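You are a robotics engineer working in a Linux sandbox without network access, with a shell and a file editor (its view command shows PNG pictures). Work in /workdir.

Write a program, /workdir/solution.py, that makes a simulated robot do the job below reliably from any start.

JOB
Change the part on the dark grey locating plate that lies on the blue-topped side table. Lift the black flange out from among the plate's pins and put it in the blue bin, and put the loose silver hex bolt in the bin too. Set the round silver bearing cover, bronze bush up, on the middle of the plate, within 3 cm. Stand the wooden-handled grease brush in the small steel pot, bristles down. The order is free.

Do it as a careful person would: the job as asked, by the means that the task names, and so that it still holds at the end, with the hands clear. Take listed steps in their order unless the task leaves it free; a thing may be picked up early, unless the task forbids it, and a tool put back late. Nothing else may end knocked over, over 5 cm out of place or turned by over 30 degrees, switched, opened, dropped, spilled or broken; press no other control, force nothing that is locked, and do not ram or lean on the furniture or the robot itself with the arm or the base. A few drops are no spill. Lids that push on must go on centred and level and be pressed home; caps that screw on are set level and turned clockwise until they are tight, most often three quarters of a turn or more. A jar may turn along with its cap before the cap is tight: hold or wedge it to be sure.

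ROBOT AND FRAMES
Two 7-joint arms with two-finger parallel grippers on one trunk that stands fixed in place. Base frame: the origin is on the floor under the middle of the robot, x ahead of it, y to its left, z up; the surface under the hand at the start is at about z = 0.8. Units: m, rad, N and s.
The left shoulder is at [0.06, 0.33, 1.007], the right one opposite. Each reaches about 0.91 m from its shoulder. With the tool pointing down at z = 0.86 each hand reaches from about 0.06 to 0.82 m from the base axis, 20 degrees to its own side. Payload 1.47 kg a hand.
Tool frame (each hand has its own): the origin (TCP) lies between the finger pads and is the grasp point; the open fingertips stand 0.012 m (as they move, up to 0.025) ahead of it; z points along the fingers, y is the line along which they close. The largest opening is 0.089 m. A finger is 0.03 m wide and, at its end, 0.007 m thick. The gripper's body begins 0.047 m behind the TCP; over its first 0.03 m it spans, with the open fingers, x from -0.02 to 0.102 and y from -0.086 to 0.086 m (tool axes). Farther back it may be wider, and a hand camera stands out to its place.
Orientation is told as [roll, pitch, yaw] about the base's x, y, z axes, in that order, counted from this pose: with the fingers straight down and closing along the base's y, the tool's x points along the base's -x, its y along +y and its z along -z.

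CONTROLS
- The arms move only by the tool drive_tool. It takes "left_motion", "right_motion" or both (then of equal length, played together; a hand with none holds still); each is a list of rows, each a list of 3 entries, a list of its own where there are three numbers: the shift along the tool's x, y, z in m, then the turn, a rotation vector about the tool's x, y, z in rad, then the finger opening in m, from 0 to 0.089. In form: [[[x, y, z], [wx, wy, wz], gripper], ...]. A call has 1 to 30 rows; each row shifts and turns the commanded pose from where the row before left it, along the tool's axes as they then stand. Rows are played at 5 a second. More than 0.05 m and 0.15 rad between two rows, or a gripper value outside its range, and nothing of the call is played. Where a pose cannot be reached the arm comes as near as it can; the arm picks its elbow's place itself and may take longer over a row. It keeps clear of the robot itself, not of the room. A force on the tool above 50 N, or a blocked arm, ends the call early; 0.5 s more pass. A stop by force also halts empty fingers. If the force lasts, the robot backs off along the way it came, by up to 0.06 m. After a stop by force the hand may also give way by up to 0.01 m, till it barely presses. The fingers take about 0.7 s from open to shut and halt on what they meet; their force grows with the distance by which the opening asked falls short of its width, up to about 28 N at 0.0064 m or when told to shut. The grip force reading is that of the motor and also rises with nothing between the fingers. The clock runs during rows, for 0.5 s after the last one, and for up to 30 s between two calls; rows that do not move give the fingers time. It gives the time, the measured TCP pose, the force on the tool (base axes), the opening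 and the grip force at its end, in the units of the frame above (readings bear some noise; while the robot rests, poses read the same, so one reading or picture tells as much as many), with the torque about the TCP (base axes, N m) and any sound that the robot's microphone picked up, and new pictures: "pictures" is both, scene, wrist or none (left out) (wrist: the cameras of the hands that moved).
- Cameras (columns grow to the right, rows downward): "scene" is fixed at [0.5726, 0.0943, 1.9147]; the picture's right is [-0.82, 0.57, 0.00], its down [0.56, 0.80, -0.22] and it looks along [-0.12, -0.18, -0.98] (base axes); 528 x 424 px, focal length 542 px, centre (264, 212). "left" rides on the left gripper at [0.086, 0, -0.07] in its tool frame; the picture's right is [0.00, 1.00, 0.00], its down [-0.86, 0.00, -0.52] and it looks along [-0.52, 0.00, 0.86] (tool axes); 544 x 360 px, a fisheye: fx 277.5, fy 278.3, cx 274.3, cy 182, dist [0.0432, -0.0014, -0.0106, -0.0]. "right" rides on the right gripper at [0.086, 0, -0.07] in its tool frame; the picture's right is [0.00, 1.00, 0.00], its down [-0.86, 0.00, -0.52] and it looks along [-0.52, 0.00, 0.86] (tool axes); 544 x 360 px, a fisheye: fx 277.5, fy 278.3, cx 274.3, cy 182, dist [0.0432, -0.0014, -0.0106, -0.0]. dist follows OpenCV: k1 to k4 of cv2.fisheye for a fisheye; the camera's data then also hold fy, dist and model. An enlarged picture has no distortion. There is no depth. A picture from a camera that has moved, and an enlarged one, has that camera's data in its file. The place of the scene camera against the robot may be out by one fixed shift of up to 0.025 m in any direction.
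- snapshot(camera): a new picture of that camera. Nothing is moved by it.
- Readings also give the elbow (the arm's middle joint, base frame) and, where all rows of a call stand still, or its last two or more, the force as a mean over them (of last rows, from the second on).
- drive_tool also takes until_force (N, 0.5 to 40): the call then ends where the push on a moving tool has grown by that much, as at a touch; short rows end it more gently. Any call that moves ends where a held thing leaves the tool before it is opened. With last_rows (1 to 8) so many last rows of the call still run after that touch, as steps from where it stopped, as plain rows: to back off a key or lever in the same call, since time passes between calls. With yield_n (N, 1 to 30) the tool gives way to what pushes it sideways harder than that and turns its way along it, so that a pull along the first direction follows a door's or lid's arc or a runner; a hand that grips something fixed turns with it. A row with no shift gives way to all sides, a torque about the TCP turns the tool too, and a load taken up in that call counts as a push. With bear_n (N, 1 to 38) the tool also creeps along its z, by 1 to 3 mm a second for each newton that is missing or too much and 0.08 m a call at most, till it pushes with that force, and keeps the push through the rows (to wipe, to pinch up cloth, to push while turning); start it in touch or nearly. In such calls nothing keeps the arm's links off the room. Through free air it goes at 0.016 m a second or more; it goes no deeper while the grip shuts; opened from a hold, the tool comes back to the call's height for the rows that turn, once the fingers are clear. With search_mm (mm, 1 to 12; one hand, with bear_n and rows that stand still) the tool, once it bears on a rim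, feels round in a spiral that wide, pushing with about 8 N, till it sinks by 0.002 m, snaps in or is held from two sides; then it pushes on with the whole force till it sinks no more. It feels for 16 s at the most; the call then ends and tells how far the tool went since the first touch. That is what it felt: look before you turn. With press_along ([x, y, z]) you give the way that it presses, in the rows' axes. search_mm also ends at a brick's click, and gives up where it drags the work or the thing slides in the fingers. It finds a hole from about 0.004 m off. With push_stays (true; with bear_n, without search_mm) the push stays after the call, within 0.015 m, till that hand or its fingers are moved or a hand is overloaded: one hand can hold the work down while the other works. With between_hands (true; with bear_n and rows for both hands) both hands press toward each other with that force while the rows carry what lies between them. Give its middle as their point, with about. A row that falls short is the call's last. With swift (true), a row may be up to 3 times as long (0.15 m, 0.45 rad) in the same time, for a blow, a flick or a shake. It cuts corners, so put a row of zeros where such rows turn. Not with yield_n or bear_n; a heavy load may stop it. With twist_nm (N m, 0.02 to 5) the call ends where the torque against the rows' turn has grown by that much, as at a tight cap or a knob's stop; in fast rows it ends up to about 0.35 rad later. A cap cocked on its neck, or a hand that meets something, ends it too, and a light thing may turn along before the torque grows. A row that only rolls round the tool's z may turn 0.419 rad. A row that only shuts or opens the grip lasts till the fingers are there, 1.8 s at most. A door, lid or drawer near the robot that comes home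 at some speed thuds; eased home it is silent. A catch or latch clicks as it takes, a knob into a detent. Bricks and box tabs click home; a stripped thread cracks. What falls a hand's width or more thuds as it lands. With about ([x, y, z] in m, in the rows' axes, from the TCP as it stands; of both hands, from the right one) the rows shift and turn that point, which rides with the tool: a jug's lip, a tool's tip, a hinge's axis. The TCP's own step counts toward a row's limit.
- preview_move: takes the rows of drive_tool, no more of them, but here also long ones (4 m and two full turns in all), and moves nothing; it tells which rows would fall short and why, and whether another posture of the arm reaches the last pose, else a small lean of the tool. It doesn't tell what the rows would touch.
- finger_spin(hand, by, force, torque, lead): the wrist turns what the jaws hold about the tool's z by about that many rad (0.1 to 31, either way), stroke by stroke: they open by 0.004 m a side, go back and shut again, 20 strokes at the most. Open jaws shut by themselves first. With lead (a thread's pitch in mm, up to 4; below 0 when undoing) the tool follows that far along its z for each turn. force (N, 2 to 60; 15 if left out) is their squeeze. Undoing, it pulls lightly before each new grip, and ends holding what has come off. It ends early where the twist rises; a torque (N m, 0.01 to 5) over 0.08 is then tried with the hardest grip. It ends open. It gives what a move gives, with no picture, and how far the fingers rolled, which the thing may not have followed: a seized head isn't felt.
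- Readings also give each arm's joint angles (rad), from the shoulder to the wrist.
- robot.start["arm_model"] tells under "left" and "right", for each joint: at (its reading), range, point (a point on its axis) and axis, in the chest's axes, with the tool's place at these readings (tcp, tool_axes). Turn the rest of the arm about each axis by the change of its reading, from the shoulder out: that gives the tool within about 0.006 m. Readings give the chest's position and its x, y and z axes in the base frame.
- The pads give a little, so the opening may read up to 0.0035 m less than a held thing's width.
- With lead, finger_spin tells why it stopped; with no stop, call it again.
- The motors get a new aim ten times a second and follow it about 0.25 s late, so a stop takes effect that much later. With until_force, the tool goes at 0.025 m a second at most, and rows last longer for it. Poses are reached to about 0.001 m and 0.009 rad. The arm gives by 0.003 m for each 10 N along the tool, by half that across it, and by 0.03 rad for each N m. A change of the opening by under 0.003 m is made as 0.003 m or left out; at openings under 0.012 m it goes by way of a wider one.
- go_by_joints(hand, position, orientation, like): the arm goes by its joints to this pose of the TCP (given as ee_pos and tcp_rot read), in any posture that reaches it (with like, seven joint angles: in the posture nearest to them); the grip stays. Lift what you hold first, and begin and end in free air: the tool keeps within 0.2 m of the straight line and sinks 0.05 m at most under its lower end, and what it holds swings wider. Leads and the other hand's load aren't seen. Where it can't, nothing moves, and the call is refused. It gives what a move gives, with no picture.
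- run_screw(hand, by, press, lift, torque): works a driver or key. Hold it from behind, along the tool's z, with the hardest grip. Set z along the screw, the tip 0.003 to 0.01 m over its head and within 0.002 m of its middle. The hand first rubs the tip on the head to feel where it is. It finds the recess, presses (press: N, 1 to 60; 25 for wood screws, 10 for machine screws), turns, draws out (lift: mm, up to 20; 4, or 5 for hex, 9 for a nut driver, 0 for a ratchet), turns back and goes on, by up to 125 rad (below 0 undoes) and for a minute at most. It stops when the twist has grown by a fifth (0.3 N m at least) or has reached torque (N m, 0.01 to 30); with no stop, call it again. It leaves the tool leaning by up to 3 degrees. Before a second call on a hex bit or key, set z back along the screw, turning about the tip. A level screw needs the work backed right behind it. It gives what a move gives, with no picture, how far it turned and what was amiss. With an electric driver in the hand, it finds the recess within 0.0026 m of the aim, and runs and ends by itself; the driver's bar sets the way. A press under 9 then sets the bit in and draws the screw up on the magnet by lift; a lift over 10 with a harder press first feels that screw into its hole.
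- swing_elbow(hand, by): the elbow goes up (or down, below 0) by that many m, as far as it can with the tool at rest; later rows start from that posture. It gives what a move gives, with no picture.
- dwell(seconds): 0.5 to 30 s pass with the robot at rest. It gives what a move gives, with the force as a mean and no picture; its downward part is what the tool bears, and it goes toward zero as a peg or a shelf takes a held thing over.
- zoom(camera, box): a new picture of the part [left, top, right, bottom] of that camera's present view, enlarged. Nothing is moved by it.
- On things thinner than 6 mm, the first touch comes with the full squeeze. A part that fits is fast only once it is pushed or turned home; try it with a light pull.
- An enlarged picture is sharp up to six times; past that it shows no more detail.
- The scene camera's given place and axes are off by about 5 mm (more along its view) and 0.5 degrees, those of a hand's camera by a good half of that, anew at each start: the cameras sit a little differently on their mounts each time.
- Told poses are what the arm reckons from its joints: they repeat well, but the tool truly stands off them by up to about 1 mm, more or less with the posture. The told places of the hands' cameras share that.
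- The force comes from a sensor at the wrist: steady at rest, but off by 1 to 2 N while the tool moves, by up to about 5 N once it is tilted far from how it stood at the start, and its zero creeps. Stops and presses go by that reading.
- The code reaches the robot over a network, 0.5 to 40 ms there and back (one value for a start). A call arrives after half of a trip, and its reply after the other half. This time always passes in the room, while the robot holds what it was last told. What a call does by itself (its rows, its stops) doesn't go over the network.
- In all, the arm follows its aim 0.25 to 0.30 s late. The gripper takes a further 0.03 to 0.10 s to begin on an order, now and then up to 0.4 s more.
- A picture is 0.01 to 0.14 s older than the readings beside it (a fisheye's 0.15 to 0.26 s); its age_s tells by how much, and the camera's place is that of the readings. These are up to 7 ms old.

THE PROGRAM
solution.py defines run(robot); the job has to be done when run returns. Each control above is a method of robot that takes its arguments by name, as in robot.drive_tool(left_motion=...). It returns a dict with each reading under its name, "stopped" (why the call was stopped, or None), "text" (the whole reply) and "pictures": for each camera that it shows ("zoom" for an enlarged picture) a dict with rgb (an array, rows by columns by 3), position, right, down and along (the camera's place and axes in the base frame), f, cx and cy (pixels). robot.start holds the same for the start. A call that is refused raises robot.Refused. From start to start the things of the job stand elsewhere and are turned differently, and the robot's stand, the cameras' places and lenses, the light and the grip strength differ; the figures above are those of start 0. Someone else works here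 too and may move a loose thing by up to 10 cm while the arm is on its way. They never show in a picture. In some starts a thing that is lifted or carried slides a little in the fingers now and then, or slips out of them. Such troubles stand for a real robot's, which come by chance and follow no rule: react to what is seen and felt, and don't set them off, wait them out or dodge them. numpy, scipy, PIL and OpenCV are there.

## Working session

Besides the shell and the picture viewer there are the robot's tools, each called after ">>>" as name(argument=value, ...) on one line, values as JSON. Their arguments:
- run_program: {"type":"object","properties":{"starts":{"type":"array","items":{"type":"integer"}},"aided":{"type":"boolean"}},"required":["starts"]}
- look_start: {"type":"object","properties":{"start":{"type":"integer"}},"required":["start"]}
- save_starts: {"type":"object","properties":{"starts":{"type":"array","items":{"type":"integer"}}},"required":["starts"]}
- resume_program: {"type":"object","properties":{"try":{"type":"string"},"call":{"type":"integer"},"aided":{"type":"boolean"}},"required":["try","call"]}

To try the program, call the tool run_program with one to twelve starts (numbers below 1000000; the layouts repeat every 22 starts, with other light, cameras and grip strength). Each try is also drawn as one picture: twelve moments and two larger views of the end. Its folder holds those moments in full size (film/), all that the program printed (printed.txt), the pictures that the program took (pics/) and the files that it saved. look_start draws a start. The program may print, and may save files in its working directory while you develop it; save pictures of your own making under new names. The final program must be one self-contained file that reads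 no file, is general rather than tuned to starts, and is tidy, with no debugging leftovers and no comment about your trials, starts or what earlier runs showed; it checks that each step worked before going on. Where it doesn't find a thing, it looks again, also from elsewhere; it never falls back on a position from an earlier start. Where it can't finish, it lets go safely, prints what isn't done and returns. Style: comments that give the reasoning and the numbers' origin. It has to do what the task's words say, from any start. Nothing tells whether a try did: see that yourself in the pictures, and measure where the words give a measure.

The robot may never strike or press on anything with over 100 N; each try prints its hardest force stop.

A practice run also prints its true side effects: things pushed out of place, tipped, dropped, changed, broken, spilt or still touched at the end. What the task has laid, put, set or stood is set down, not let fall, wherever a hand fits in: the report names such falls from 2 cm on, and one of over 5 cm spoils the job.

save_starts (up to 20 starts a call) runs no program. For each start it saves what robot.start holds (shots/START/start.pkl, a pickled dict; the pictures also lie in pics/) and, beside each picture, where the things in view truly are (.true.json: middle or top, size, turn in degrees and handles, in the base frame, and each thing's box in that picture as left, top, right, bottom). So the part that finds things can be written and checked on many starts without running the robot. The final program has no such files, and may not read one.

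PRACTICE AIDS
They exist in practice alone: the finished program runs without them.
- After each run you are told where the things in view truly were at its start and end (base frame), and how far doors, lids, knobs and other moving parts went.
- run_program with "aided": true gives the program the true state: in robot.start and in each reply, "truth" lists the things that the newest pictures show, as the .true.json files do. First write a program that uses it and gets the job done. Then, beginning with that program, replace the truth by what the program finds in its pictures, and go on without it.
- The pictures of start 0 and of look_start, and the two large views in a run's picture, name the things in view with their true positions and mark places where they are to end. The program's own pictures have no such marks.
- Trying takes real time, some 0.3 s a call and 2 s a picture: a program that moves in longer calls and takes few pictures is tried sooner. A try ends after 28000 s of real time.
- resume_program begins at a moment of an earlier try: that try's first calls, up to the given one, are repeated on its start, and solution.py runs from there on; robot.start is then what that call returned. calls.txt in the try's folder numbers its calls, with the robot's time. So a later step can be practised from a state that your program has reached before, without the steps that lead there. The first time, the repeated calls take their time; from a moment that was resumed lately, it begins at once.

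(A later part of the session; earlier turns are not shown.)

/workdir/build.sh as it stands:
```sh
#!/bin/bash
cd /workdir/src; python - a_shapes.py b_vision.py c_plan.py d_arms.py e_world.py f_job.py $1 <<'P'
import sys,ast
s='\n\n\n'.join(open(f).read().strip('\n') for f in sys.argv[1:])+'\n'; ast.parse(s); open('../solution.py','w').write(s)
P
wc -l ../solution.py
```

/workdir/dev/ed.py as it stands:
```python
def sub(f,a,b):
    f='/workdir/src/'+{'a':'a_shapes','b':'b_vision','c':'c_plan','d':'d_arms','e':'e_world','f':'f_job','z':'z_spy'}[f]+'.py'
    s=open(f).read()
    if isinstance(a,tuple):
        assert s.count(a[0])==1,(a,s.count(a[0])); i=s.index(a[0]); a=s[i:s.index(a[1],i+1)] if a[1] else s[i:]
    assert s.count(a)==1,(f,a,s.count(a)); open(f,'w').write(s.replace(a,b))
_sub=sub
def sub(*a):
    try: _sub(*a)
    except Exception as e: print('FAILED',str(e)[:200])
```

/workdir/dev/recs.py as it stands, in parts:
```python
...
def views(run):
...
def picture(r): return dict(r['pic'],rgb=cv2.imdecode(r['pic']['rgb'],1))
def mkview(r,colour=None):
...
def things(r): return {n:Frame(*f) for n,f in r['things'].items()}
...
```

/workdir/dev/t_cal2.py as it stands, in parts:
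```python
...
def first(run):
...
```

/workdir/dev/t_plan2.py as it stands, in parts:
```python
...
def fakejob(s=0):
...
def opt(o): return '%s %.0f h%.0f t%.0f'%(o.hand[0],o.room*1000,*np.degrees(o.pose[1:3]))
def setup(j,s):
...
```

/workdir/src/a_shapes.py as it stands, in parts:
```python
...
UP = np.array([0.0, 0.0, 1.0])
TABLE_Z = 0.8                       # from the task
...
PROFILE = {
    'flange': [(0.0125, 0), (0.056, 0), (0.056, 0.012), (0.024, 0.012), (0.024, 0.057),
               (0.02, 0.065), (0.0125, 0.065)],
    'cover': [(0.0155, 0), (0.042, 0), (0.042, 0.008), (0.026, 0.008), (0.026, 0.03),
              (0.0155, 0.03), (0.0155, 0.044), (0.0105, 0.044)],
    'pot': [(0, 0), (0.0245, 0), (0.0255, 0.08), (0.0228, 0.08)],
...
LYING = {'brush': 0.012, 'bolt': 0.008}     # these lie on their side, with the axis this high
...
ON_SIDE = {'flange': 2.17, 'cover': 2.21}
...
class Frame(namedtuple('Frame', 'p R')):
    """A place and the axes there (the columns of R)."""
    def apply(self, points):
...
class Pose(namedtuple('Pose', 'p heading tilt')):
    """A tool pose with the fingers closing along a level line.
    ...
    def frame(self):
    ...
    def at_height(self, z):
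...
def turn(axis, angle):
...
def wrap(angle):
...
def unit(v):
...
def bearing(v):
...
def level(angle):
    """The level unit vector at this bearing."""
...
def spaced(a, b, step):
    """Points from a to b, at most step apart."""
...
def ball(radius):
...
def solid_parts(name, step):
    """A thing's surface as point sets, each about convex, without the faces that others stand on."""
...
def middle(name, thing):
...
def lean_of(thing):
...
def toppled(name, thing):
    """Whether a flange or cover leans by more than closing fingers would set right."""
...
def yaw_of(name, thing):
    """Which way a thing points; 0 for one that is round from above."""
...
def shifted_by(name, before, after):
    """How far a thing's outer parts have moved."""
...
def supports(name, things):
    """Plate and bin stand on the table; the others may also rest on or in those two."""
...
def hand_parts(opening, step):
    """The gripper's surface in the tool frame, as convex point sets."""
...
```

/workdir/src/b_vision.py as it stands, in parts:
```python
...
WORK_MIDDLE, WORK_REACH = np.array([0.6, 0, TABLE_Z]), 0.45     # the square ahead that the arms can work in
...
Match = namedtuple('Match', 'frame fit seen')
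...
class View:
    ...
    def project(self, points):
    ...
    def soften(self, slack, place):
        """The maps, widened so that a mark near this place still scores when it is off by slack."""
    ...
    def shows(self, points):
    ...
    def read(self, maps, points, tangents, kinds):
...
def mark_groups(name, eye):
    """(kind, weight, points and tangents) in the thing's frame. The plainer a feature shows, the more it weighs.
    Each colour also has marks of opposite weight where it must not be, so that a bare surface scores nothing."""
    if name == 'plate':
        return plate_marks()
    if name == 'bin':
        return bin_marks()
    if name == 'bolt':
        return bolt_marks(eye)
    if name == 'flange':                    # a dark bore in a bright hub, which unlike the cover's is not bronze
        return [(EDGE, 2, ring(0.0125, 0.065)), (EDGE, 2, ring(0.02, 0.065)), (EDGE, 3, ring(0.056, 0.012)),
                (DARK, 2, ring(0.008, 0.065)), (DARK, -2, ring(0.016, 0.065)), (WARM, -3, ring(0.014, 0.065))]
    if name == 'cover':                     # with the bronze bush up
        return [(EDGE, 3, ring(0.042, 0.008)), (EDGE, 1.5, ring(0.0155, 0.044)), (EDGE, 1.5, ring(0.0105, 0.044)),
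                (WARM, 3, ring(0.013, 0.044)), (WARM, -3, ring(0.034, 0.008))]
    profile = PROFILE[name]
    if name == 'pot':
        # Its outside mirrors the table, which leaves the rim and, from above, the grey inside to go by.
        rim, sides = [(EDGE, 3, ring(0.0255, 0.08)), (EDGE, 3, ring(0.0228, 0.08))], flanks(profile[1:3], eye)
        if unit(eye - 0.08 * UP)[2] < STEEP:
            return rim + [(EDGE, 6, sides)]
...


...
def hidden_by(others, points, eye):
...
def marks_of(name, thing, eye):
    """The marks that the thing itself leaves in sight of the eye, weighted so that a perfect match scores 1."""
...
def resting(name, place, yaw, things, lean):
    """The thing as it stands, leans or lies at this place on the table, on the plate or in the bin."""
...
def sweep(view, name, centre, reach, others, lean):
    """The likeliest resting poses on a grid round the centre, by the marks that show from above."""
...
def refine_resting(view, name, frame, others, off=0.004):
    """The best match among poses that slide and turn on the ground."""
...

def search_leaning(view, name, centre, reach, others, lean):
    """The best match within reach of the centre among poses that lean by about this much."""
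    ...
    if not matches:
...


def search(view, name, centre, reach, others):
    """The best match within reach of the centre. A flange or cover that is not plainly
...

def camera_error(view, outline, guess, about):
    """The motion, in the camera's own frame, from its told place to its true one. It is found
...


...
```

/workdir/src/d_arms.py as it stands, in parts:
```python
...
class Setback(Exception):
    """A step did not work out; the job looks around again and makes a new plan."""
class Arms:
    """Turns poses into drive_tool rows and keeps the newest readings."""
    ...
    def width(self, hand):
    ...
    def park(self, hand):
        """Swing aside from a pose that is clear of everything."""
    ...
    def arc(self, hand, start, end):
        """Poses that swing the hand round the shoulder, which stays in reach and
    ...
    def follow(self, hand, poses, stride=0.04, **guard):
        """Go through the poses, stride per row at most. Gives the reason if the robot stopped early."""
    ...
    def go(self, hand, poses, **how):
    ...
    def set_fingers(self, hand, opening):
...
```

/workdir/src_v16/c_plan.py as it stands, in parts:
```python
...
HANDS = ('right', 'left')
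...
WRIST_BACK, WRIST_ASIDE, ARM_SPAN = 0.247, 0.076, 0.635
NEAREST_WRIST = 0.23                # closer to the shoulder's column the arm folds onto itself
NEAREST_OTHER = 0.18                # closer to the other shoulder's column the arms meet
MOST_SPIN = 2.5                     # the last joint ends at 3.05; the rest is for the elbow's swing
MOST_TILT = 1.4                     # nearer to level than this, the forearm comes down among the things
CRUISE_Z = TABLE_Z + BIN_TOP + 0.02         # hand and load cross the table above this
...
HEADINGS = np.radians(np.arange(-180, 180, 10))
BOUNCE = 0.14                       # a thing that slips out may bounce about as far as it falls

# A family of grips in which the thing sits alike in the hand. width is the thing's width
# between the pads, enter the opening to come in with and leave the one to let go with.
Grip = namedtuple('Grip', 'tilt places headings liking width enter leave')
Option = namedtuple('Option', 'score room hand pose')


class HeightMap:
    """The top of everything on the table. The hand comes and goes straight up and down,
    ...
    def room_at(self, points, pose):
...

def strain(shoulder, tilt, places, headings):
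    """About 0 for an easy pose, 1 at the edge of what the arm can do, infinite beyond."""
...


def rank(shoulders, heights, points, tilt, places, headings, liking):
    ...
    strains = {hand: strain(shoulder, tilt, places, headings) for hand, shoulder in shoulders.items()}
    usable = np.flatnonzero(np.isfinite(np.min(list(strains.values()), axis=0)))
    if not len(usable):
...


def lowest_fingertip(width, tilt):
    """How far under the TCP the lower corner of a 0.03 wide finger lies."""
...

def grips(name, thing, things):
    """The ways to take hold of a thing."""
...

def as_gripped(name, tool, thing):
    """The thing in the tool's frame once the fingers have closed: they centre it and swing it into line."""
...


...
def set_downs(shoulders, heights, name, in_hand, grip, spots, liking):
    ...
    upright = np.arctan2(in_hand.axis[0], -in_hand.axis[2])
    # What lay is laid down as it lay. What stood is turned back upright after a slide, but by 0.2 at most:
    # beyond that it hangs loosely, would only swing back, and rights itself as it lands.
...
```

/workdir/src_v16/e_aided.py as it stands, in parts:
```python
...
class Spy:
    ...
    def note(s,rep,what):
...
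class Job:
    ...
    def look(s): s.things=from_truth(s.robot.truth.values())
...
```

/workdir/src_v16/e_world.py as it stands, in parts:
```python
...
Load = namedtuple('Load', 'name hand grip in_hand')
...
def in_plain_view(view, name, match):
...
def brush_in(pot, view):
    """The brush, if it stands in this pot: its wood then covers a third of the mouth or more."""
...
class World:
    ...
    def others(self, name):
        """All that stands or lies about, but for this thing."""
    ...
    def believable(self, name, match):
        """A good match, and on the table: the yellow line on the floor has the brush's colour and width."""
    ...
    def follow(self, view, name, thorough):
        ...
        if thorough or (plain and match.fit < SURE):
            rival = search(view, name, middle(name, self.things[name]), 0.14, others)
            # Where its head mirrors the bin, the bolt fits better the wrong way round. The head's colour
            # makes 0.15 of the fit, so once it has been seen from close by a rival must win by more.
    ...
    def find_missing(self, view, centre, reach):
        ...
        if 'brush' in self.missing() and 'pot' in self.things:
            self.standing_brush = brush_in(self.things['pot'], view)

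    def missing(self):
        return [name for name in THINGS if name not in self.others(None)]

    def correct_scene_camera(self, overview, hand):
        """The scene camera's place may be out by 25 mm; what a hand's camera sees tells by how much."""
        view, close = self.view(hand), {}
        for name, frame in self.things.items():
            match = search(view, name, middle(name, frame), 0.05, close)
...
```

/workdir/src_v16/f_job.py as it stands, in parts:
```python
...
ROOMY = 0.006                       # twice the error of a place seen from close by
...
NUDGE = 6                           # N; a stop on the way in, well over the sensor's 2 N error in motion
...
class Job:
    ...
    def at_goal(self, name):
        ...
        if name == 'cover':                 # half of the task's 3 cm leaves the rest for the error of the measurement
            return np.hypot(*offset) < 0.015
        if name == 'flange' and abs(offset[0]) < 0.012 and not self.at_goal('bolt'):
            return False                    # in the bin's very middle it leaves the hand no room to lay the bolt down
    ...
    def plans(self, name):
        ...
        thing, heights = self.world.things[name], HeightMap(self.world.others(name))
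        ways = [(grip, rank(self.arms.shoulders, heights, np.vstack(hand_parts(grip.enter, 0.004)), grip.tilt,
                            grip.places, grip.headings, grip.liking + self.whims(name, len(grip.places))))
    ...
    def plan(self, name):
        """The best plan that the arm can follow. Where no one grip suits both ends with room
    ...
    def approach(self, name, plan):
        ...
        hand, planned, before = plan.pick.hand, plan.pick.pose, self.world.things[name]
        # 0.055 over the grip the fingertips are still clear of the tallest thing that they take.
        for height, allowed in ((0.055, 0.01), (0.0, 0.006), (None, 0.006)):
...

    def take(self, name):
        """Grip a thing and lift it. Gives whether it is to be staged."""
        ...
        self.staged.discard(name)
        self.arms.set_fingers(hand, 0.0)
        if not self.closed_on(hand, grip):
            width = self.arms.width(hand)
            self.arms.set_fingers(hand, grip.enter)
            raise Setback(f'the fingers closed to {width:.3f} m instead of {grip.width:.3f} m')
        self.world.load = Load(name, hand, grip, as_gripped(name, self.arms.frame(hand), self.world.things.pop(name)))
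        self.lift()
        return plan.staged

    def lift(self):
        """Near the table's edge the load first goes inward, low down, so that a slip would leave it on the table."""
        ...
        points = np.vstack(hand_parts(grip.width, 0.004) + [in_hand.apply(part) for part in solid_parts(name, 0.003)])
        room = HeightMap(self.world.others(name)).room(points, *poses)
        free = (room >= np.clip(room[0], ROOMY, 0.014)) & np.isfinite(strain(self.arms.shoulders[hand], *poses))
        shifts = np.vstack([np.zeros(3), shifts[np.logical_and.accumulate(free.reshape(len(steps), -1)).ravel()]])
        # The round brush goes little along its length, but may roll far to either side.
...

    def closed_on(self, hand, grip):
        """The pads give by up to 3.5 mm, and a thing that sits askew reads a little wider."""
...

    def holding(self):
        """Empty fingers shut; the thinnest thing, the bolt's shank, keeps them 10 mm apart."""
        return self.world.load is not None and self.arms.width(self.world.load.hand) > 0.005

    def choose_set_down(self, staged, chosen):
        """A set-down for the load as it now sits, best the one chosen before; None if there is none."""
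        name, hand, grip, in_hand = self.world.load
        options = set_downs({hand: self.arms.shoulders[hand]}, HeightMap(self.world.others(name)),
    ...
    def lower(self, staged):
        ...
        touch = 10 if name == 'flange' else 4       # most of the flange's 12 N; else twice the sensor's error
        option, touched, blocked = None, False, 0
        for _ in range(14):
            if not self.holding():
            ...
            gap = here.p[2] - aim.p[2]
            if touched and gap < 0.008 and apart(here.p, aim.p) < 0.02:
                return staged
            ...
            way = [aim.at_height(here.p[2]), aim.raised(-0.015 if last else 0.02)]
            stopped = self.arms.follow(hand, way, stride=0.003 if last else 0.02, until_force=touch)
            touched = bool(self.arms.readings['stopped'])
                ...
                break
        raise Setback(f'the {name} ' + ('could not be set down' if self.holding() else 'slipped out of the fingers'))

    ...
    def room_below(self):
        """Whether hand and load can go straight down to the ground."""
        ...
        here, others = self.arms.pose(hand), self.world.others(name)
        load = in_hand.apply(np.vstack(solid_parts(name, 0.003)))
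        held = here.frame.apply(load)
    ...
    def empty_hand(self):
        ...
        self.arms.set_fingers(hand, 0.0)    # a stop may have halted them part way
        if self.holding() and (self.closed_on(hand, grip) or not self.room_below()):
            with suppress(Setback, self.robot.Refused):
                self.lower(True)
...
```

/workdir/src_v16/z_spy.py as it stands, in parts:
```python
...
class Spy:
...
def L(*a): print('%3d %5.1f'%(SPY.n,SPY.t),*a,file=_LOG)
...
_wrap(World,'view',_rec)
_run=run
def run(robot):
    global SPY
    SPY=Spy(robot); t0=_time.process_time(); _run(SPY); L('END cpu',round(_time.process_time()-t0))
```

```bash
cd /workdir && grep -c -E "missing \[[^]]*(flange|cover)" runs/01[1-6]*/log.txt | grep -v ':0'; grep -h -o -E "missing \[[^]]+\]" runs/01[3-6]*/log.txt | sort | uniq -c; cd dev && python - <<'P'
from ed import sub
sub('b',("def search_leaning(","def camera_error("),'''def search(view, name, centre, reach, others, leans=(0,)):
    """The best match within reach of the centre, among poses that lean by about one of these angles."""
    ends = (0, np.pi) if name in ('bin', 'bolt') else (0,)          # from above, their two ends look much alike
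    matches = [refine_resting(view, name, resting(name, place, yaw + end, supports(name, others), lean), others)
               for lean in ([np.pi / 2] if name in LYING else leans)
               for place, yaw in sweep(view, name, centre, reach, others, lean)[:5] for end in ends]
    if not matches:
        return Match(None, 0.0, 0.0)
    best = max(matches, key=lambda match: match.fit * np.sqrt(match.seen))
    return refine_resting(view, name, best.frame, others, 0.002)


''')
sub('e',"""            rival = search(view, name, middle(name, self.things[name]), 0.14, others)
""","""            leans = [0, lean_of(match.frame)] if toppled(name, match.frame) else [0]
            rival = search(view, name, middle(name, self.things[name]), 0.14, others, leans)
""")
sub('e',"""            self.standing_brush = brush_in(self.things['pot'], view)

""","""            self.standing_brush = brush_in(self.things['pot'], view)
        # A flange or cover that is not found upright may have toppled, all the way or part of it. That
        # comes last, because the brush's ferrule and bristles look like the cover's boss and bush from aside.
        for name in filter(ON_SIDE.get, self.missing()):
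            match = search(view, name, centre, reach, self.others(name), ON_SIDE[name] * np.array([1, 0.5, 0.3]))
            if self.believable(name, match) and in_plain_view(view, name, match):
                self.note(name, match, view)

""")
# ---- planning
sub('c',"""# between the pads, enter the opening to come in with and leave the one to let go with.
Grip = namedtuple('Grip', 'tilt places headings liking width enter leave')
""","""# between the pads, enter the opening to come in with and leave the one to let go with.
# A righting grip takes a toppled thing; it comes in along the fingers, under the overhanging disc.
Grip = namedtuple('Grip', 'tilt places headings liking width enter leave righting', defaults=[False])
""")
sub('c',"""BOUNCE = ""","""LAST_STRETCH = 0.06                 # this far before the grip the fingertips are still clear of any thing they take
BOUNCE = """)
sub('c',("def strain(","    usable = "),'''def strain(shoulder, heights, tilt, places, headings):
    """About 0 for an easy pose, 1 at the edge of what the arm can do, infinite beyond."""
    along = np.sin(tilt) * level(headings) - np.cos(tilt) * UP
    back = places - WRIST_BACK * along - shoulder
    out = level(bearing(back))
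    wrist = back - WRIST_ASIDE * unit(out - (out * along).sum(-1, keepdims=True) * along)
    span = np.linalg.norm(wrist + (CRUISE_Z - TABLE_Z) * UP, axis=-1)           # longest on the way in
    worst = np.maximum.reduce([np.full(len(places), 1 + (abs(tilt) - MOST_TILT) / 0.2),
                               (np.abs(wrap(headings - bearing(back))) / MOST_SPIN) ** 3,
                               1 + (span - ARM_SPAN) / 0.04,
                               1 + (NEAREST_WRIST - np.hypot(back[:, 0], back[:, 1])) / 0.08,
                               1 + (NEAREST_OTHER - np.hypot(back[:, 0], back[:, 1] + 2 * shoulder[1])) / 0.08,
                               1 + (np.abs(back[:, 1] + shoulder[1]) - WORK_REACH) / 0.04])
    clear = heights.room(ball(WRIST_RADIUS), 0.0, wrist + shoulder, headings) > 0
    return np.where(clear & (worst <= 1), worst, np.inf)


def rank(shoulders, heights, points, tilt, places, headings, liking):
    """The usable poses as options, best first. Scores count in metres of room."""
    strains = {hand: strain(shoulder, heights, tilt, places, headings) for hand, shoulder in shoulders.items()}
''')
sub('c',"""NEAREST_WRIST = ""","""WRIST_RADIUS = 0.06                 # takes in that joint's housing and the forearm's end
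NEAREST_WRIST = """)
sub('c','''def grips(name, thing, things):''','''def righting_grips(name, thing, ground):
    """Grips across a toppled thing's hub or boss, 4 mm clear of its disc, with the camera on either side."""
    radius, disc = PROFILE[name][3]
    for off_axis, side in product(np.radians([20, 40, 60, 70, 80]), (1, -1)):
        tilt, heading = side * (lean_of(thing) - off_axis), bearing(-side * thing.axis)
        pose = Pose(thing.apply([0, 0, disc + 0.004 + lowest_fingertip(2 * radius, off_axis)]), heading, tilt)
        too_low = max(0, ground + 0.003 + lowest_fingertip(2 * radius, tilt) - pose.p[2])
        if abs(tilt) < MOST_TILT:
            place = pose.p - too_low / np.cos(tilt) * pose.frame.axis
            # The nearer the fingers are to the thing's axis, the nearer to upright they can set it down.
            yield Grip(tilt, place[None], np.array([heading]), -0.004 * off_axis, 2 * radius, 0.076, 0.066, True)


def grips(name, thing, things):''')
sub('c',"""    if name == 'flange':
        # The firmest""","""    if toppled(name, thing):
        yield from righting_grips(name, thing, ground)
    elif name == 'flange':
        # The firmest""")
sub('c','''def as_gripped(''','''def coming_in(grip):
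    """The points that the open hand passes through on its way to a grip, other than those straight above."""
    hand = np.vstack(hand_parts(grip.enter, 0.004))
    return np.vstack([hand - [0, 0, back] for back in spaced(0, LAST_STRETCH * grip.righting, 0.02)])


def as_gripped(''')
sub('c',("    # What lay is laid down as it lay.","    load = in_hand"),'''    if name in LYING:                       # unless it goes into the pot, it is laid down as it lay
        tilt = upright if into_pot else grip.tilt
    elif grip.righting:
        # Beyond these tilts the camera or the wrist would meet the table. Let go, the thing rocks the rest of the way.
        tilt = np.clip(upright, -0.85, 1.0)
    else:
        # After a slide it is turned back upright, but by 0.2 at most: beyond that it
        # hangs loosely, would only swing back, and rights itself as it lands.
        tilt = np.clip(upright, grip.tilt - 0.2, grip.tilt + 0.2)
''')
# ---- job
sub('f',"""            return np.hypot(*offset) < 0.015
""","""            return np.hypot(*offset) < 0.015 and not toppled(name, things[name])
""")
sub('f',"np.vstack(hand_parts(grip.enter, 0.004)), grip.tilt,","coming_in(grip), grip.tilt,")
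sub('f',("        # 0.055 over the grip the fingertips","    def take("),'''        for short, allowed in ((LAST_STRETCH, 0.01), (0.0, 0.006), (None, 0.006)):
            last = self.world.things[name]
            self.world.look(hand, name)
            now = self.world.things[name]
            if shifted_by(name, last, now) > allowed or toppled(name, now) != plan.grip.righting:
                return False
            if short is None:
                return True
            spin = wrap(yaw_of(name, now) - yaw_of(name, before))
            place = middle(name, now) + turn('z', spin) @ (planned.p - middle(name, before))
            aim = Pose(place, planned.heading + spin, planned.tilt)
            room = HeightMap(self.world.others(name)).room_at(coming_in(plan.grip), aim)
            if room < min(plan.pick.room, ROOMY) - 0.0025:
                return False
            way_out = -aim.frame.axis if plan.grip.righting else UP
            gate, end = [aim._replace(p=place + back * way_out) for back in (LAST_STRETCH, short)]
            self.arms.go(hand, [gate.at_height(self.arms.pose(hand).p[2]), end], until_force=NUDGE)

''')
sub('f',("        self.arms.set_fingers(hand, 0.0)\n        if not self.closed_on","        self.lift()"),'''        self.arms.set_fingers(hand, 0.0)
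        self.world.load = Load(name, hand, grip, as_gripped(name, self.arms.frame(hand), self.world.things[name]))
        if not self.holding():
            width, self.world.load = self.arms.width(hand), None
            self.arms.set_fingers(hand, grip.enter)
            raise Setback(f'the fingers closed to {width:.3f} m instead of {grip.width:.3f} m')
        del self.world.things[name]
''')
sub('f',("        room = HeightMap(self.world.others(name)).room(points, *poses)","        shifts = np.vstack([np.zeros(3)"),'''        heights = HeightMap(self.world.others(name))
        room, effort = heights.room(points, *poses), strain(self.arms.shoulders[hand], heights, *poses)
        free = (room >= np.clip(room[0], ROOMY, 0.014)) & np.isfinite(effort)
''')
sub('f',("    def closed_on(","    def choose_set_down"),'''    def holding(self):
        """Empty fingers shut to under half of the thinnest thing, the bolt's shank. The pads
        give by up to 3.5 mm, and a thing that sits askew reads a little wider."""
        load = self.world.load
        return bool(load) and max(0.005, load.grip.width - 0.008) < self.arms.width(load.hand) < load.grip.width + 0.005

''')
sub('f',"""            if touched and gap < 0.008 and apart""","""            if touched and gap < early and apart""")
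sub('f',"""        option, touched, blocked = None, False, 0
""","""        early = 0.015 if name == 'bolt' else 0.008  # how much lower than reckoned it may hang; the bolt isn't measured
        option, touched, blocked = None, False, 0
""")
sub('f',("            stopped = self.arms.follow(hand, way, stride=0.003","        raise Setback(f'the {name} ' +"),'''            touched = bool(self.arms.follow(hand, way, stride=0.003 if last else 0.02, until_force=touch))
            if last and not touched:
                break
''')
sub('f',"""        if self.holding() and (self.closed_on(hand, grip) or not self.room_below()):
""","""        firm = self.holding()
        self.world.load = self.world.load._replace(grip=grip._replace(width=self.arms.width(hand)))
        if firm or (self.holding() and not self.room_below()):
""")
P
grep -n "def approach" -A32 ../src/f_job.py | head -5; cat ../src/z_test.py; cat t_mc2.py
```

```text
runs/014_start126/log.txt:2
runs/015_start137/log.txt:4
runs/016_start120/log.txt:11
      1 missing ['brush']
      4 missing ['cover']
     13 missing ['flange']
162:    def approach(self, name, plan):
163-        """Come down round the thing, with a look before each stage and before closing.
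164-        Gives False if the thing or its neighbours are no longer where the plan needs them."""
165-        hand, planned, before = plan.pick.hand, plan.pick.pose, self.world.things[name]
166-        for short, allowed in ((LAST_STRETCH, 0.01), (0.0, 0.006), (None, 0.006)):

def run(robot):
    import pickle
    st=dict(robot.start); print(list(st.keys()))
    class R:
        def __getattr__(s,k):
            def f(**a):
                if k=='drive_tool':
                    rows=a['left_motion']
                    for i in range(0,len(rows),4):
                        r=robot.drive_tool(left_motion=rows[i:i+4],pictures='scene'); print(k,r['time_s'],r['left_ee_pos'],r['left_force'],r['left_joint angles'],r['left_elbow'],r['stopped'],r.get('heard'))
                    return r
                r=getattr(robot,k)(**a); print(k,r['time_s'],r['left_ee_pos'],r['left_force'],r['left_joint angles'],r['stopped'],r.get('heard')); robot.snapshot(camera='scene'); robot.snapshot(camera='left'); return r
            return f
    r=R(); st['arm_model']={'left':{'point':[0,[.06,.33,0]]},'right':{'point':[0,[.06,-.33,0]]}}; r.start=st
    Arms(r).park('left')
from t_plan2 import *
from scipy.spatial import cKDTree
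import re
g=G; j=fakejob(); rng=np.random.default_rng(int(sys.argv[1]))
def pts(n,f): return f.apply(np.vstack(solid_parts(n,.005)))[:,:2]
def gaps(T): return {(a,b):cKDTree(pts(a,T[a])).query(pts(b,T[b]))[0].min() for a in ('bin','cover','pot') for b in T if a!=b}
L=[]
for s in range(22):
    T=setup(j,s)
    if len(T)<7 and s+22<40: T=setup(j,s+22)
    if len(T)==7: L.append(dict(T))
if sys.argv[1]=='0':
    for n in ('bin','cover','pot'):
        P=np.array([T[n].p-T['plate'].p for T in L]); print(n,P.min(0).round(2),P.max(0).round(2))
    Gs=[gaps(T) for T in L]; print({k:round(min(x[k] for x in Gs)*1000) for k in Gs[0]})
n=0;t0=time.time()
while time.time()-t0<500:
    T=setup(j,0); d=np.array([rng.choice([0,.05,.1]),rng.choice([-.05,0,.05]),0])
    for k in T: T[k]=T[k]._replace(p=T[k].p+d)
    j.world.table=j.world.table+d[:2].astype(np.float32)
    for k in ('bin','cover','pot'):
        o=L[rng.integers(len(L))]; T[k]=g['resting'](k,o[k].p-o['plate'].p+T['plate'].p+rng.normal(0,.03,3),rng.uniform(0,7),{})
    if min(gaps(T).values())<.02 or any(g['ground_at']({o:T[o] for o in('plate','bin') if o!=k},pts(k,T[k])).max()>.8 for k in('bin','cover','pot','bolt')): continue
    if any(g['depth_within'](j.world.table,p)<-.01 for k in('bin','cover','pot') for p in pts(k,T[k])[::50]): continue
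    T0=dict(T); n+=1; o=[x for k in ('flange','bolt','cover','brush') for x in playout(j,k)]
    s=' | '.join(o)
    if 'NOPLAN' in s or len(o)>6 or re.search(r'[ >][24] h',s):
        print(n,d,s,flush=True); pickle.dump(({k:tuple(f) for k,f in T0.items()},j.world.table),open(f'/tmp/mc_{sys.argv[1]}_{n}.pkl','wb'))
print('layouts',n)
```

```bash
cd /workdir/dev && cat > t_mc3.py <<'P'
from t_plan2 import *
g=G; j=fakejob(); rng=np.random.default_rng(int(sys.argv[1]))
n=0;t0=time.time()
while n<40 and time.time()-t0<300:
    T=setup(j,int(rng.integers(40)))
    if len(T)<7: continue
    j.world.table=np.array([[-.455,-.205],[.21,-.205],[.21,.365],[-.455,.365]])+T['plate'].p[:2]
    name=('flange','cover')[n%2]; yaw=rng.uniform(-np.pi,np.pi); T.pop(name)
    if name=='cover': T['flange']=g['resting']('flange',T['bin'].p,0,T,0)
    f=g['resting'](name,T['plate'].p+[rng.uniform(-.4,0),rng.uniform(-.1,.2),0],yaw,T,g['ON_SIDE'][name]); P=f.apply(np.vstack(solid_parts(name,.005)))
    if g['gap_to'](T,P).min()<.003 or np.ptp(g['ground_at'](T,P))>0 or g['ground_at'](T,f.p)==.803: continue
    T[name]=f; n+=1; j.staged=set()
    try: p=j.plan(name); o='%s %s > %s lean %.0f'%('*' if p.staged else ' ',opt(p.pick),opt(p.put),np.degrees(g['lean_of'](p.put.pose.frame@g['as_gripped'](name,p.pick.pose.frame,f))))
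    except g['Setback']: o='NOPLAN'
    print(name,f.p[:2].round(2),'yaw %.0f gap %.0f'%(np.degrees(yaw),1000*g['gap_to'](T,P).min()),o)
P
(OMP_NUM_THREADS=1 python t_mc3.py 1 > /tmp/a.txt 2>&1 & OMP_NUM_THREADS=1 python t_plan2.py > /tmp/b.txt 2>&1; wait; cat /tmp/a.txt; cut -c1-170 /tmp/b.txt)
```

```text
flange [ 0.46 -0.11] yaw 15 gap 0 NOPLAN
cover [ 0.55 -0.17] yaw 169 gap 0   r 14 h-11 t67 > r 20 h-130 t-49 lean 11
flange [ 0.41 -0.06] yaw 117 gap 0 * r 6 h117 t-44 > r 20 h70 t57 lean 23
cover [ 0.45 -0.02] yaw -178 gap 0 NOPLAN
flange [ 0.79 -0.05] yaw -109 gap 0 NOPLAN
cover [ 0.36 -0.11] yaw -88 gap 0   r 20 h92 t47 > r 20 h-130 t-49 lean 31
flange [ 0.41 -0.07] yaw -48 gap 0 * r 10 h-48 t-44 > r 20 h30 t57 lean 23
cover [ 0.5  -0.09] yaw -78 gap 0   r 20 h102 t57 > r 20 h-130 t-49 lean 21
flange [ 0.43 -0.08] yaw 8 gap 0 NOPLAN
cover [ 0.75 -0.13] yaw -105 gap 0   r 20 h75 t67 > r 20 h-130 t-49 lean 11
flange [ 0.77 -0.1 ] yaw -71 gap 0 NOPLAN
cover [ 0.61 -0.07] yaw -100 gap 0   r 10 h80 t67 > r 20 h-130 t-49 lean 11
flange [ 0.42 -0.05] yaw 163 gap 0 * l 14 h-17 t54 > l 20 h-90 t-49 lean 21
cover [ 0.44 -0.18] yaw 78 gap 0 NOPLAN
flange [ 0.43 -0.13] yaw -163 gap 0 * l 8 h17 t44 > l 20 h30 t-49 lean 31
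cover [ 0.39 -0.04] yaw -172 gap 0 NOPLAN
flange [ 0.44 -0.06] yaw -151 gap 0 * l 14 h29 t54 > l 20 h30 t-49 lean 21
cover [0.5  0.07] yaw -41 gap 0   r 4 h139 t57 > r 20 h-130 t-49 lean 21
flange [0.5  0.04] yaw -120 gap 0 NOPLAN
cover [ 0.56 -0.08] yaw 21 gap 0 NOPLAN
flange [0.64 0.05] yaw 168 gap 0 NOPLAN
cover [ 0.59 -0.  ] yaw -41 gap 0 NOPLAN
flange [ 0.38 -0.13] yaw -156 gap 0 * l 4 h24 t44 > l 20 h-110 t-49 lean 31
cover [0.58 0.02] yaw -92 gap 0   r 14 h88 t47 > r 20 h-130 t-49 lean 31
flange [ 0.45 -0.12] yaw 63 gap 0 NOPLAN
cover [ 0.73 -0.11] yaw 112 gap 0 NOPLAN
flange [ 0.81 -0.13] yaw -120 gap 0 * r 20 h60 t64 > r 20 h-70 t-49 lean 11
cover [ 0.48 -0.08] yaw 79 gap 0 NOPLAN
flange [ 0.71 -0.19] yaw 146 gap 0 * l 20 h-34 t44 > l 20 h-90 t-49 lean 31
cover [ 0.39 -0.05] yaw -85 gap 0 NOPLAN
flange [ 0.41 -0.08] yaw 90 gap 0 NOPLAN
cover [ 0.54 -0.02] yaw 84 gap 0 * l 10 h-96 t47 > l 20 h50 t-49 lean 31
flange [ 0.7 -0.1] yaw -10 gap 0 NOPLAN
cover [ 0.49 -0.02] yaw 13 gap 0 NOPLAN
flange [0.52 0.06] yaw -0 gap 0 NOPLAN
cover [ 0.55 -0.13] yaw 120 gap 0 NOPLAN
flange [ 0.73 -0.08] yaw 1 gap 0 NOPLAN
cover [0.76 0.06] yaw 47 gap 0 NOPLAN
flange [ 0.7  -0.14] yaw 119 gap 0 NOPLAN
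cover [ 0.52 -0.08] yaw -39 gap 0   r 20 h141 t57 > r 10 h-100 t-49 lean 21
0 fla* r 20 h0 t27>20 h80 t27 | fla r 20 h30 t8>8 h40 t8 x38 | bol* l 6 h270 t-5>20 h-50 t-5 | bol r 20 h25 t0>10 h10 t0 x-70 7s
1 fla* r 20 h0 t27>20 h30 t27 | fla l 20 h-40 t8>8 h30 t8 x38 | bol l 20 h360 t0>10 h-80 t0 x-70 4s
2 fla* r 14 h50 t50>20 h70 t50 | fla l 20 h-20 t14>8 h-40 t14 x30 | bol l 14 h360 t0>10 h0 t0 x-70 4s
3 fla* r 20 h0 t27>20 h120 t27 | fla r 20 h30 t8>8 h20 t8 x38 | bol l 20 h360 t0>10 h40 t0 x-56 4s
4 fla* r 20 h0 t27>20 h30 t27 | fla l 20 h-40 t8>8 h-30 t8 x30 | bol l 20 h360 t0>10 h0 t0 x-70 5s
5 fla r 20 h20 t14>8 h90 t14 x30 | bol l 8 h210 t-10>8 h40 t-10 x-77 5s
6 fla r 20 h20 t14>6 h50 t14 x30 | bol l 20 h360 t0>10 h0 t0 x-70 4s
7 fla r 20 h20 t14>8 h10 t14 x38 | bol r 20 h360 t0>10 h50 t0 x-70 4s
8 fla* r 20 h0 t27>20 h40 t27 | fla l 20 h-30 t8>8 h-30 t8 x30 | bol l 20 h360 t0>10 h10 t0 x-70 5s
9 fla* r 14 h50 t50>20 h40 t50 | fla r 20 h20 t8>8 h20 t8 x22 | bol l 20 h180 t0>10 h-110 t0 x-70 4s
10 incomplete
11 fla* r 20 h0 t27>20 h30 t27 | fla l 20 h-40 t8>8 h0 t8 x38 | bol l 20 h360 t0>10 h-30 t0 x-70 5s
12 fla r 20 h20 t20>6 h30 t20 x30 | bol r 20 h360 t0>10 h60 t0 x-70 4s
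13 fla* r 20 h0 t27>20 h60 t27 | fla r 20 h20 t8>8 h50 t8 x30 | bol l 20 h180 t0>10 h-10 t0 x-70 4s
14 fla r 20 h20 t14>8 h100 t14 x38 | bol l 20 h360 t0>10 h-30 t0 x-70 4s
15 fla r 20 h20 t20>6 h110 t20 x22 | bol l 20 h360 t0>10 h50 t0 x-70 4s
16 fla* r 20 h0 t27>20 h40 t27 | fla l 20 h-30 t8>8 h-60 t8 x38 | bol r 20 h390 t30>6 h70 t30 x-77 6s
17 fla* r 20 h0 t27>20 h20 t27 | fla l 20 h-40 t8>8 h-40 t8 x30 | bol l 20 h180 t0>10 h10 t0 x-70 5s
18 fla* r 14 h50 t42>20 h40 t42 | fla l 20 h-40 t8>8 h-50 t8 x38 | bol l 20 h360 t0>10 h-20 t0 x-56 5s
19 fla* r 20 h0 t27>20 h60 t27 | fla l 20 h-30 t8>8 h-40 t8 x38 | bol l 20 h180 t0>10 h-10 t0 x-70 5s
20 fla* r 14 h50 t42>20 h70 t42 | fla l 20 h-10 t8>8 h-50 t8 x30 | bol* l 14 h270 t-30>20 h80 t-30 | bol l 14 h-10 t0>10 h-10 t0 x-70 8s
21 fla* r 20 h10 t20>20 h40 t20 | fla l 20 h-40 t8>8 h-40 t8 x38 | bol l 20 h360 t0>10 h0 t0 x-70 6s
```

```bash
cd /workdir && python - <<'P'
s=open('src/z_spy.py').read()
s=s.replace("""    SPY=Spy(robot); t0""","""    SPY=Spy(robot)
    if robot.start.get('time_s',0)>1: _resume(SPY)
    t0""")
s=s.replace("_run=run\n",'''def _resume(r):
    st=dict(r.start); L('resumed',list(st)); r.start=st
    st['arm_model']={'left':{'point':[0,[.06,.33,0]]},'right':{'point':[0,[.06,-.33,0]]}}
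    a=Arms(r); pics={'scene':r.snapshot(camera='scene')['pictures']['scene']}
    for h in HANDS:
        a.park(h); sg=np.sign(a.shoulders[h][1])
        a.go(h,a.arc(h,a.pose(h),Pose(np.array([.4,sg*.15,1.18]),-sg*.5,.5))); pics[h]=r.snapshot(camera=h)['pictures'][h]; a.park(h)
    st.update(a.readings); st['pictures']=pics
_run=run
''')
open('src/z_spy.py','w').write(s)
P
./build.sh z_spy.py; sed -n 58,64p runs/016_start120/calls.txt; sed -n 97,103p runs/015_start137/calls.txt; sed -n 30,36p runs/014_start126/calls.txt
```

```text
1691 ../solution.py
58 109.5 s drive_tool
59 110.7 s drive_tool
60 116.8 s drive_tool
61 118.5 s go_by_joints
62 118.5 s zoom
63 118.5 s zoom
64 118.5 s zoom
97 167.9 s drive_tool
98 168.9 s drive_tool
99 174.6 s drive_tool
100 175.5 s go_by_joints
101 175.5 s zoom
102 175.5 s zoom
103 175.6 s zoom
30 65.7 s drive_tool
31 67.7 s drive_tool
32 73.6 s drive_tool
33 74.8 s go_by_joints
34 74.8 s zoom
35 74.9 s zoom
36 74.9 s zoom
```

>>> resume_program(try="016_start120", call=61, aided=true)

```text
start 120: the program ran to its end; ended at 523 s after 241 calls; force stops 0; side effects: flange was dropped, not set down; dark drive flange was let fall 10 cm into its place; picture: runs/017_start120/film.png
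truly, at the start (base frame, m): dark drive flange middle [0.78, -0.05, 0.846], turned -90.0 degrees; parts bin middle [0.504, 0.163, 0.862], turned 161.0 degrees; hex bolt middle [0.376, -0.007, 0.807], turned -90.0 degrees; bearing cover middle [0.589, -0.158, 0.815], turned 110.0 degrees; dark locating plate middle [0.78, -0.05, 0.846], turned -90.0 degrees; grease brush middle [0.36, -0.155, 0.811], turned -90.0 degrees; brush pot top [0.665, 0.155, 0.804], turned -88.0 degrees; bronze bush of cover one middle [0.589, -0.158, 0.834], slid to 0.0 (shut 0.0, open 0.014); brush pot middle [0.665, 0.155, 0.84], turned -88.0 degrees
truly, at the end (base frame, m): dark drive flange middle [0.479, -0.038, 0.832], turned -154.0 degrees; parts bin middle [0.504, 0.165, 0.862], turned 160.0 degrees; hex bolt middle [0.521, 0.232, 0.811], turned -31.0 degrees; bearing cover middle [0.78, -0.05, 0.829], turned 145.0 degrees; dark locating plate middle [0.78, -0.05, 0.846], turned -90.0 degrees; grease brush middle [0.664, 0.157, 0.886], turned 152.0 degrees; brush pot top [0.665, 0.155, 0.804], turned -88.0 degrees
truly, parts that move: bronze bush of cover one slides from 0 (shut) to 14 (open) mm: 0 at the start, 0 to 0 on the way, 0 at the end
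Setback: the flange is not where it was
Setback: the flange is not where it was
Setback: the flange is not where it was
Setback: the flange is not where it was
Setback: the flange is not where it was
Setback: the flange is not where it was
Setback: the flange is not where it was
Not done: the flange was not seen in its place (bin).
```

```bash
cd /workdir && head -30 runs/017_start120/log.txt | cut -c1-220
```

```text
  0 118.5 resumed ['stopped', 'text', 'time_s', 'left_ee_pos', 'left_tcp_rot', 'left_force', 'left_moment', 'left_width', 'left_grip_force', 'left_joint angles', 'left_elbow', 'right_ee_pos', 'right_tcp_rot', 'right_forc
 13 138.3 survey pla 24!! bin 20!! cov 23!! pot 23!! bru 21!! bol 593!! fla 22!! missing [] [('flange', [0.419, -0.016, 0.835], 123)]
 21 162.8 survey pla 1 bin 4 cov 2 pot 3 bru 3 bol 603!! fla 3 missing [] [('flange', [0.419, -0.016, 0.835], 123)]
 22 162.8 PLAN flange staged right room 20 h-53 t-44 [ 0.423 -0.016  0.834] -> right room 20 h10 t57 [ 0.466 -0.05   0.854]
 24 180.6   follow flange False (360, 544, 3)
 28 180.6   follow flange False (848, 1056, 3)
 28 180.6 SETBACK in transfer the flange is not where it was
 34 188.8 survey pla 1 bin 4 fla 3 cov 2 pot 2 bru 3 bol 602!! missing [] [('flange', [0.419, -0.016, 0.835], 123)]
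 35 188.8 PLAN flange staged right room 20 h-53 t-44 [ 0.423 -0.016  0.834] -> right room 20 h10 t57 [ 0.466 -0.05   0.854]
 37 199.2   follow flange False (360, 544, 3)
 41 199.2   follow flange False (848, 1056, 3)
 41 199.2 SETBACK in transfer the flange is not where it was
 47 207.2 survey pla 1 bin 4 fla 3 cov 2 pot 2 bru 3 bol 603!! missing [] [('flange', [0.419, -0.016, 0.835], 123)]
 48 207.2 PLAN flange staged right room 20 h127 t64 [ 0.426 -0.02   0.83 ] -> right room 20 h-70 t-49 [ 0.464 -0.049  0.851]
 50 218.9   follow flange False (360, 544, 3)
 54 218.9   follow flange False (848, 1056, 3)
 54 218.9 SETBACK in transfer the flange is not where it was
 60 228.0 survey pla 1 bin 1 fla 3 cov 2 pot 2 bru 3 bol 595!! missing [] [('flange', [0.419, -0.016, 0.835], 123)]
 61 228.0 PLAN flange staged right room 20 h-54 t-44 [ 0.423 -0.016  0.834] -> right room 20 h60 t57 [ 0.465 -0.049  0.854]
 63 238.4   follow flange False (360, 544, 3)
 67 238.4   follow flange None (848, 1056, 3)
 67 238.4 SETBACK in transfer the flange is not where it was
 73 246.4 survey pla 1 bin 1 fla 3 cov 2 pot 2 bru 3 bol 602!! missing [] [('flange', [0.419, -0.016, 0.835], 123)]
 74 246.4 PLAN flange staged right room 20 h126 t64 [ 0.426 -0.02   0.83 ] -> right room 20 h-180 t-49 [ 0.467 -0.05   0.851]
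 76 257.9   follow flange False (360, 544, 3)
 80 257.9   follow flange False (848, 1056, 3)
 80 257.9 SETBACK in transfer the flange is not where it was
 86 267.1 survey pla 1 bin 2 fla 3 cov 2 pot 2 bru 3 bol 603!! missing [] [('flange', [0.419, -0.016, 0.835], 123)]
 87 267.1 PLAN flange staged right room 20 h126 t64 [ 0.426 -0.02   0.83 ] -> right room 20 h-70 t-49 [ 0.464 -0.049  0.851]
 89 279.0   follow flange False (360, 544, 3)
```

```bash
cd /workdir/dev && sed -n 30,70p ../runs/017_start120/log.txt | grep -v -E "follow|survey" | cut -c1-200; cat > t_top4.py <<'P'
from recs import *
ims=[]
for a in sys.argv[1:]:
  run,name,ns=a.split(':'); R=views(run)
  for n in ns.split(','):
    r=min(R,key=lambda r:abs(r['n']-int(n)))
    v=mkview(r); c=np.array(r['truth'][name]['centre']); T=things(r)
    if r['load']:
        h=r['load'][1]; rd=r['readings']; f=Frame(np.array(rd[h+'_ee_pos']),turn('xyz',rd[h+'_tcp_rot'])@np.diag([-1.,1,-1]))@Frame(*r['load'][2]); m=Match(f,0,0); v.covered[:]=0
    else: f=T.pop(name); m=refine_resting(v,name,f,T)
    k=marks_of(name,m.frame,v.camera.p)
    s=v.read(v.soften(.0008,c),k.points,k.tangents,k.kinds); ok=~hidden_by(T,k.points,v.camera.p)&v.shows(k.points)
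    S=float(np.clip(2800*np.linalg.norm(c-v.camera.p)/v.picture['f'],1,4)); im=cv2.resize(v.picture['rgb'][...,::-1],None,fx=S,fy=S,interpolation=cv2.INTER_CUBIC); im=(255*(im/255.)**.6).astype(np.uint8)
    for uv,kk,w,x in zip(v.project(k.points[ok])*S,k.kinds[ok],k.weights[ok],s[ok]):
        g=float(x if w>0 else 1-x); cv2.circle(im,tuple(uv.astype(int).tolist()),2 if kk==4 else 4,(0,255*g,255*(1-g)),-1 if kk==4 else 1)
    u,w=(S*v.project(c)).astype(int); ims.append(np.pad(im,((500,500),(500,500),(0,0)))[w+280:w+720,u+280:u+720]); print(r['n'],r['cam'],'fit %.2f seen %.2f lean %.0f/%d'%(m.fit,m.seen,np.degrees(lean_of(m.frame)),r['truth'][name]['tilt']),((m.frame.apply([0,0,.015 if name=='cover' else .0325])-c)*1000).round(),'edge %.2f'%np.average(s[ok&(k.kinds==4)],weights=k.weights[ok&(k.kinds==4)]))
while len(ims)%3: ims.append(ims[0]*0)
cv2.imwrite('../view/g.png',np.vstack([np.hstack(ims[i:i+3]) for i in range(0,len(ims),3)]))
P
python t_top4.py 017_start120:flange:24,28,50,115,117,119
```

```text
 93 279.0 SETBACK in transfer the flange is not where it was
100 288.0 PLAN flange staged right room 20 h-54 t-44 [ 0.423 -0.016  0.834] -> right room 20 h50 t57 [ 0.466 -0.049  0.854]
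106 298.2 SETBACK in transfer the flange is not where it was
113 306.0 PLAN flange staged right room 20 h126 t54 [ 0.424 -0.018  0.832] -> right room 20 h-30 t-49 [ 0.433 -0.034  0.856]
115 317.2 look right flange pla 1 bin 1 fla 3 cov 2 pot 3 bru 3 bol 603!!
121 325.0 look right flange pla 1 bin 1 fla 3 cov 2 pot 3 bru 3 bol 603!!
123 330.5 look right flange pla 1 bin 1 fla 2 cov 2 pot 3 bru 3 bol 603!!
126 336.4 look right None pla 1 bin 1 cov 2 pot 2 bru 2 bol 603!! *fla 2 [ 0.004 -0.     0.003] 0.0475
127 336.4   put True right room 20 h-60 t-49 [ 0.45  -0.05   0.855]
131 344.9 look right None pla 1 bin 1 cov 2 pot 2 bru 2 bol 603!! *fla 1 [0.004 0.    0.002] 0.0472
133 351.1 look right None pla 1 bin 1 cov 2 pot 2 bru 2 bol 603!! *fla 0 [0.005 0.    0.001] 0.0472
134 355.0 stop stopped in row 15 (right hand): the force on the tool changed by as much as was asked; the [([0.4499, -0.0486, 0.8442], [-0.4, -0.3, -11.0], 0.0472)]
135 355.0 look right None pla 1 bin 1 cov 2 pot 2 bru 2 bol 603!! *fla 10!! [ 0.022  0.001 -0.002] 0.0472
135 355.0   put True right room 14 h-60 t-49 [ 0.443 -0.051  0.857]
137 359.1 DONE flange
145 366.8 PLAN bolt  left room 14 h353 t0 [ 0.373 -0.006  0.826] -> left room 10 h40 t0 [0.523 0.229 0.83 ]
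147 380.2 look left bolt pla 1 bin 1 fla 5 cov 2 pot 2 bru 6 bol 4
149 385.0 look left bolt pla 1 bin 1 fla 29!! cov 2 pot 2 bru 7 bol 4
151 389.1 look left bolt pla 1 bin 1 fla 29!! cov 2 pot 2 bru 7 bol 5
154 393.8 look left None pla 1 bin 1 fla 4 cov 2 pot 2 bru 6 *bol 1 [0.005 0.    0.019] 0.0099
155 393.8   put False left room 10 h50 t0 [0.524 0.228 0.83 ]
158 397.5 look left bin pla 1 bin 7 fla 4 cov 2 pot 6 bru 6 *bol 2 [0.005 0.    0.019] 0.0096
158 397.5   put False left room 10 h50 t0 [0.518 0.228 0.83 ]
164 404.2 look left bin pla 1 bin 7 fla 4 cov 2 pot 6 bru 6 *bol 1 [0.005 0.    0.019] 0.0096
165 407.9 stop stopped in row 10 (left hand): the force on the tool changed by as much as was asked; the  [([0.5191, 0.2271, 0.8311], [-0.4, 0.5, 1.1], 0.0096)]
170 407.9 look left bin pla 1 bin 7 fla 4 cov 2 pot 6 bru 6 *bol 1 [0.005 0.    0.019] 0.0096
172 412.5 DONE bolt
180 419.3 PLAN cover  right room 20 h20 t42 [ 0.591 -0.157  0.838] -> right room 14 h50 t42 [ 0.781 -0.05   0.852]
24 right fit 0.28 seen 0.76 lean 124/123 [-0. -1. -0.] edge 0.53
28 scene fit 0.29 seen 0.39 lean 124/123 [ 3.  1. -0.] edge 0.58
50 right fit 0.43 seen 0.83 lean 124/123 [-2.  2. -0.] edge 0.50
115 right fit 0.50 seen 1.00 lean 124/123 [-2.  2. -0.] edge 0.57
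117 right fit 0.29 seen 1.00 lean 124/123 [-2.  3. -0.] edge 0.55
117 right fit 0.29 seen 1.00 lean 124/123 [-2.  3. -0.] edge 0.55
```

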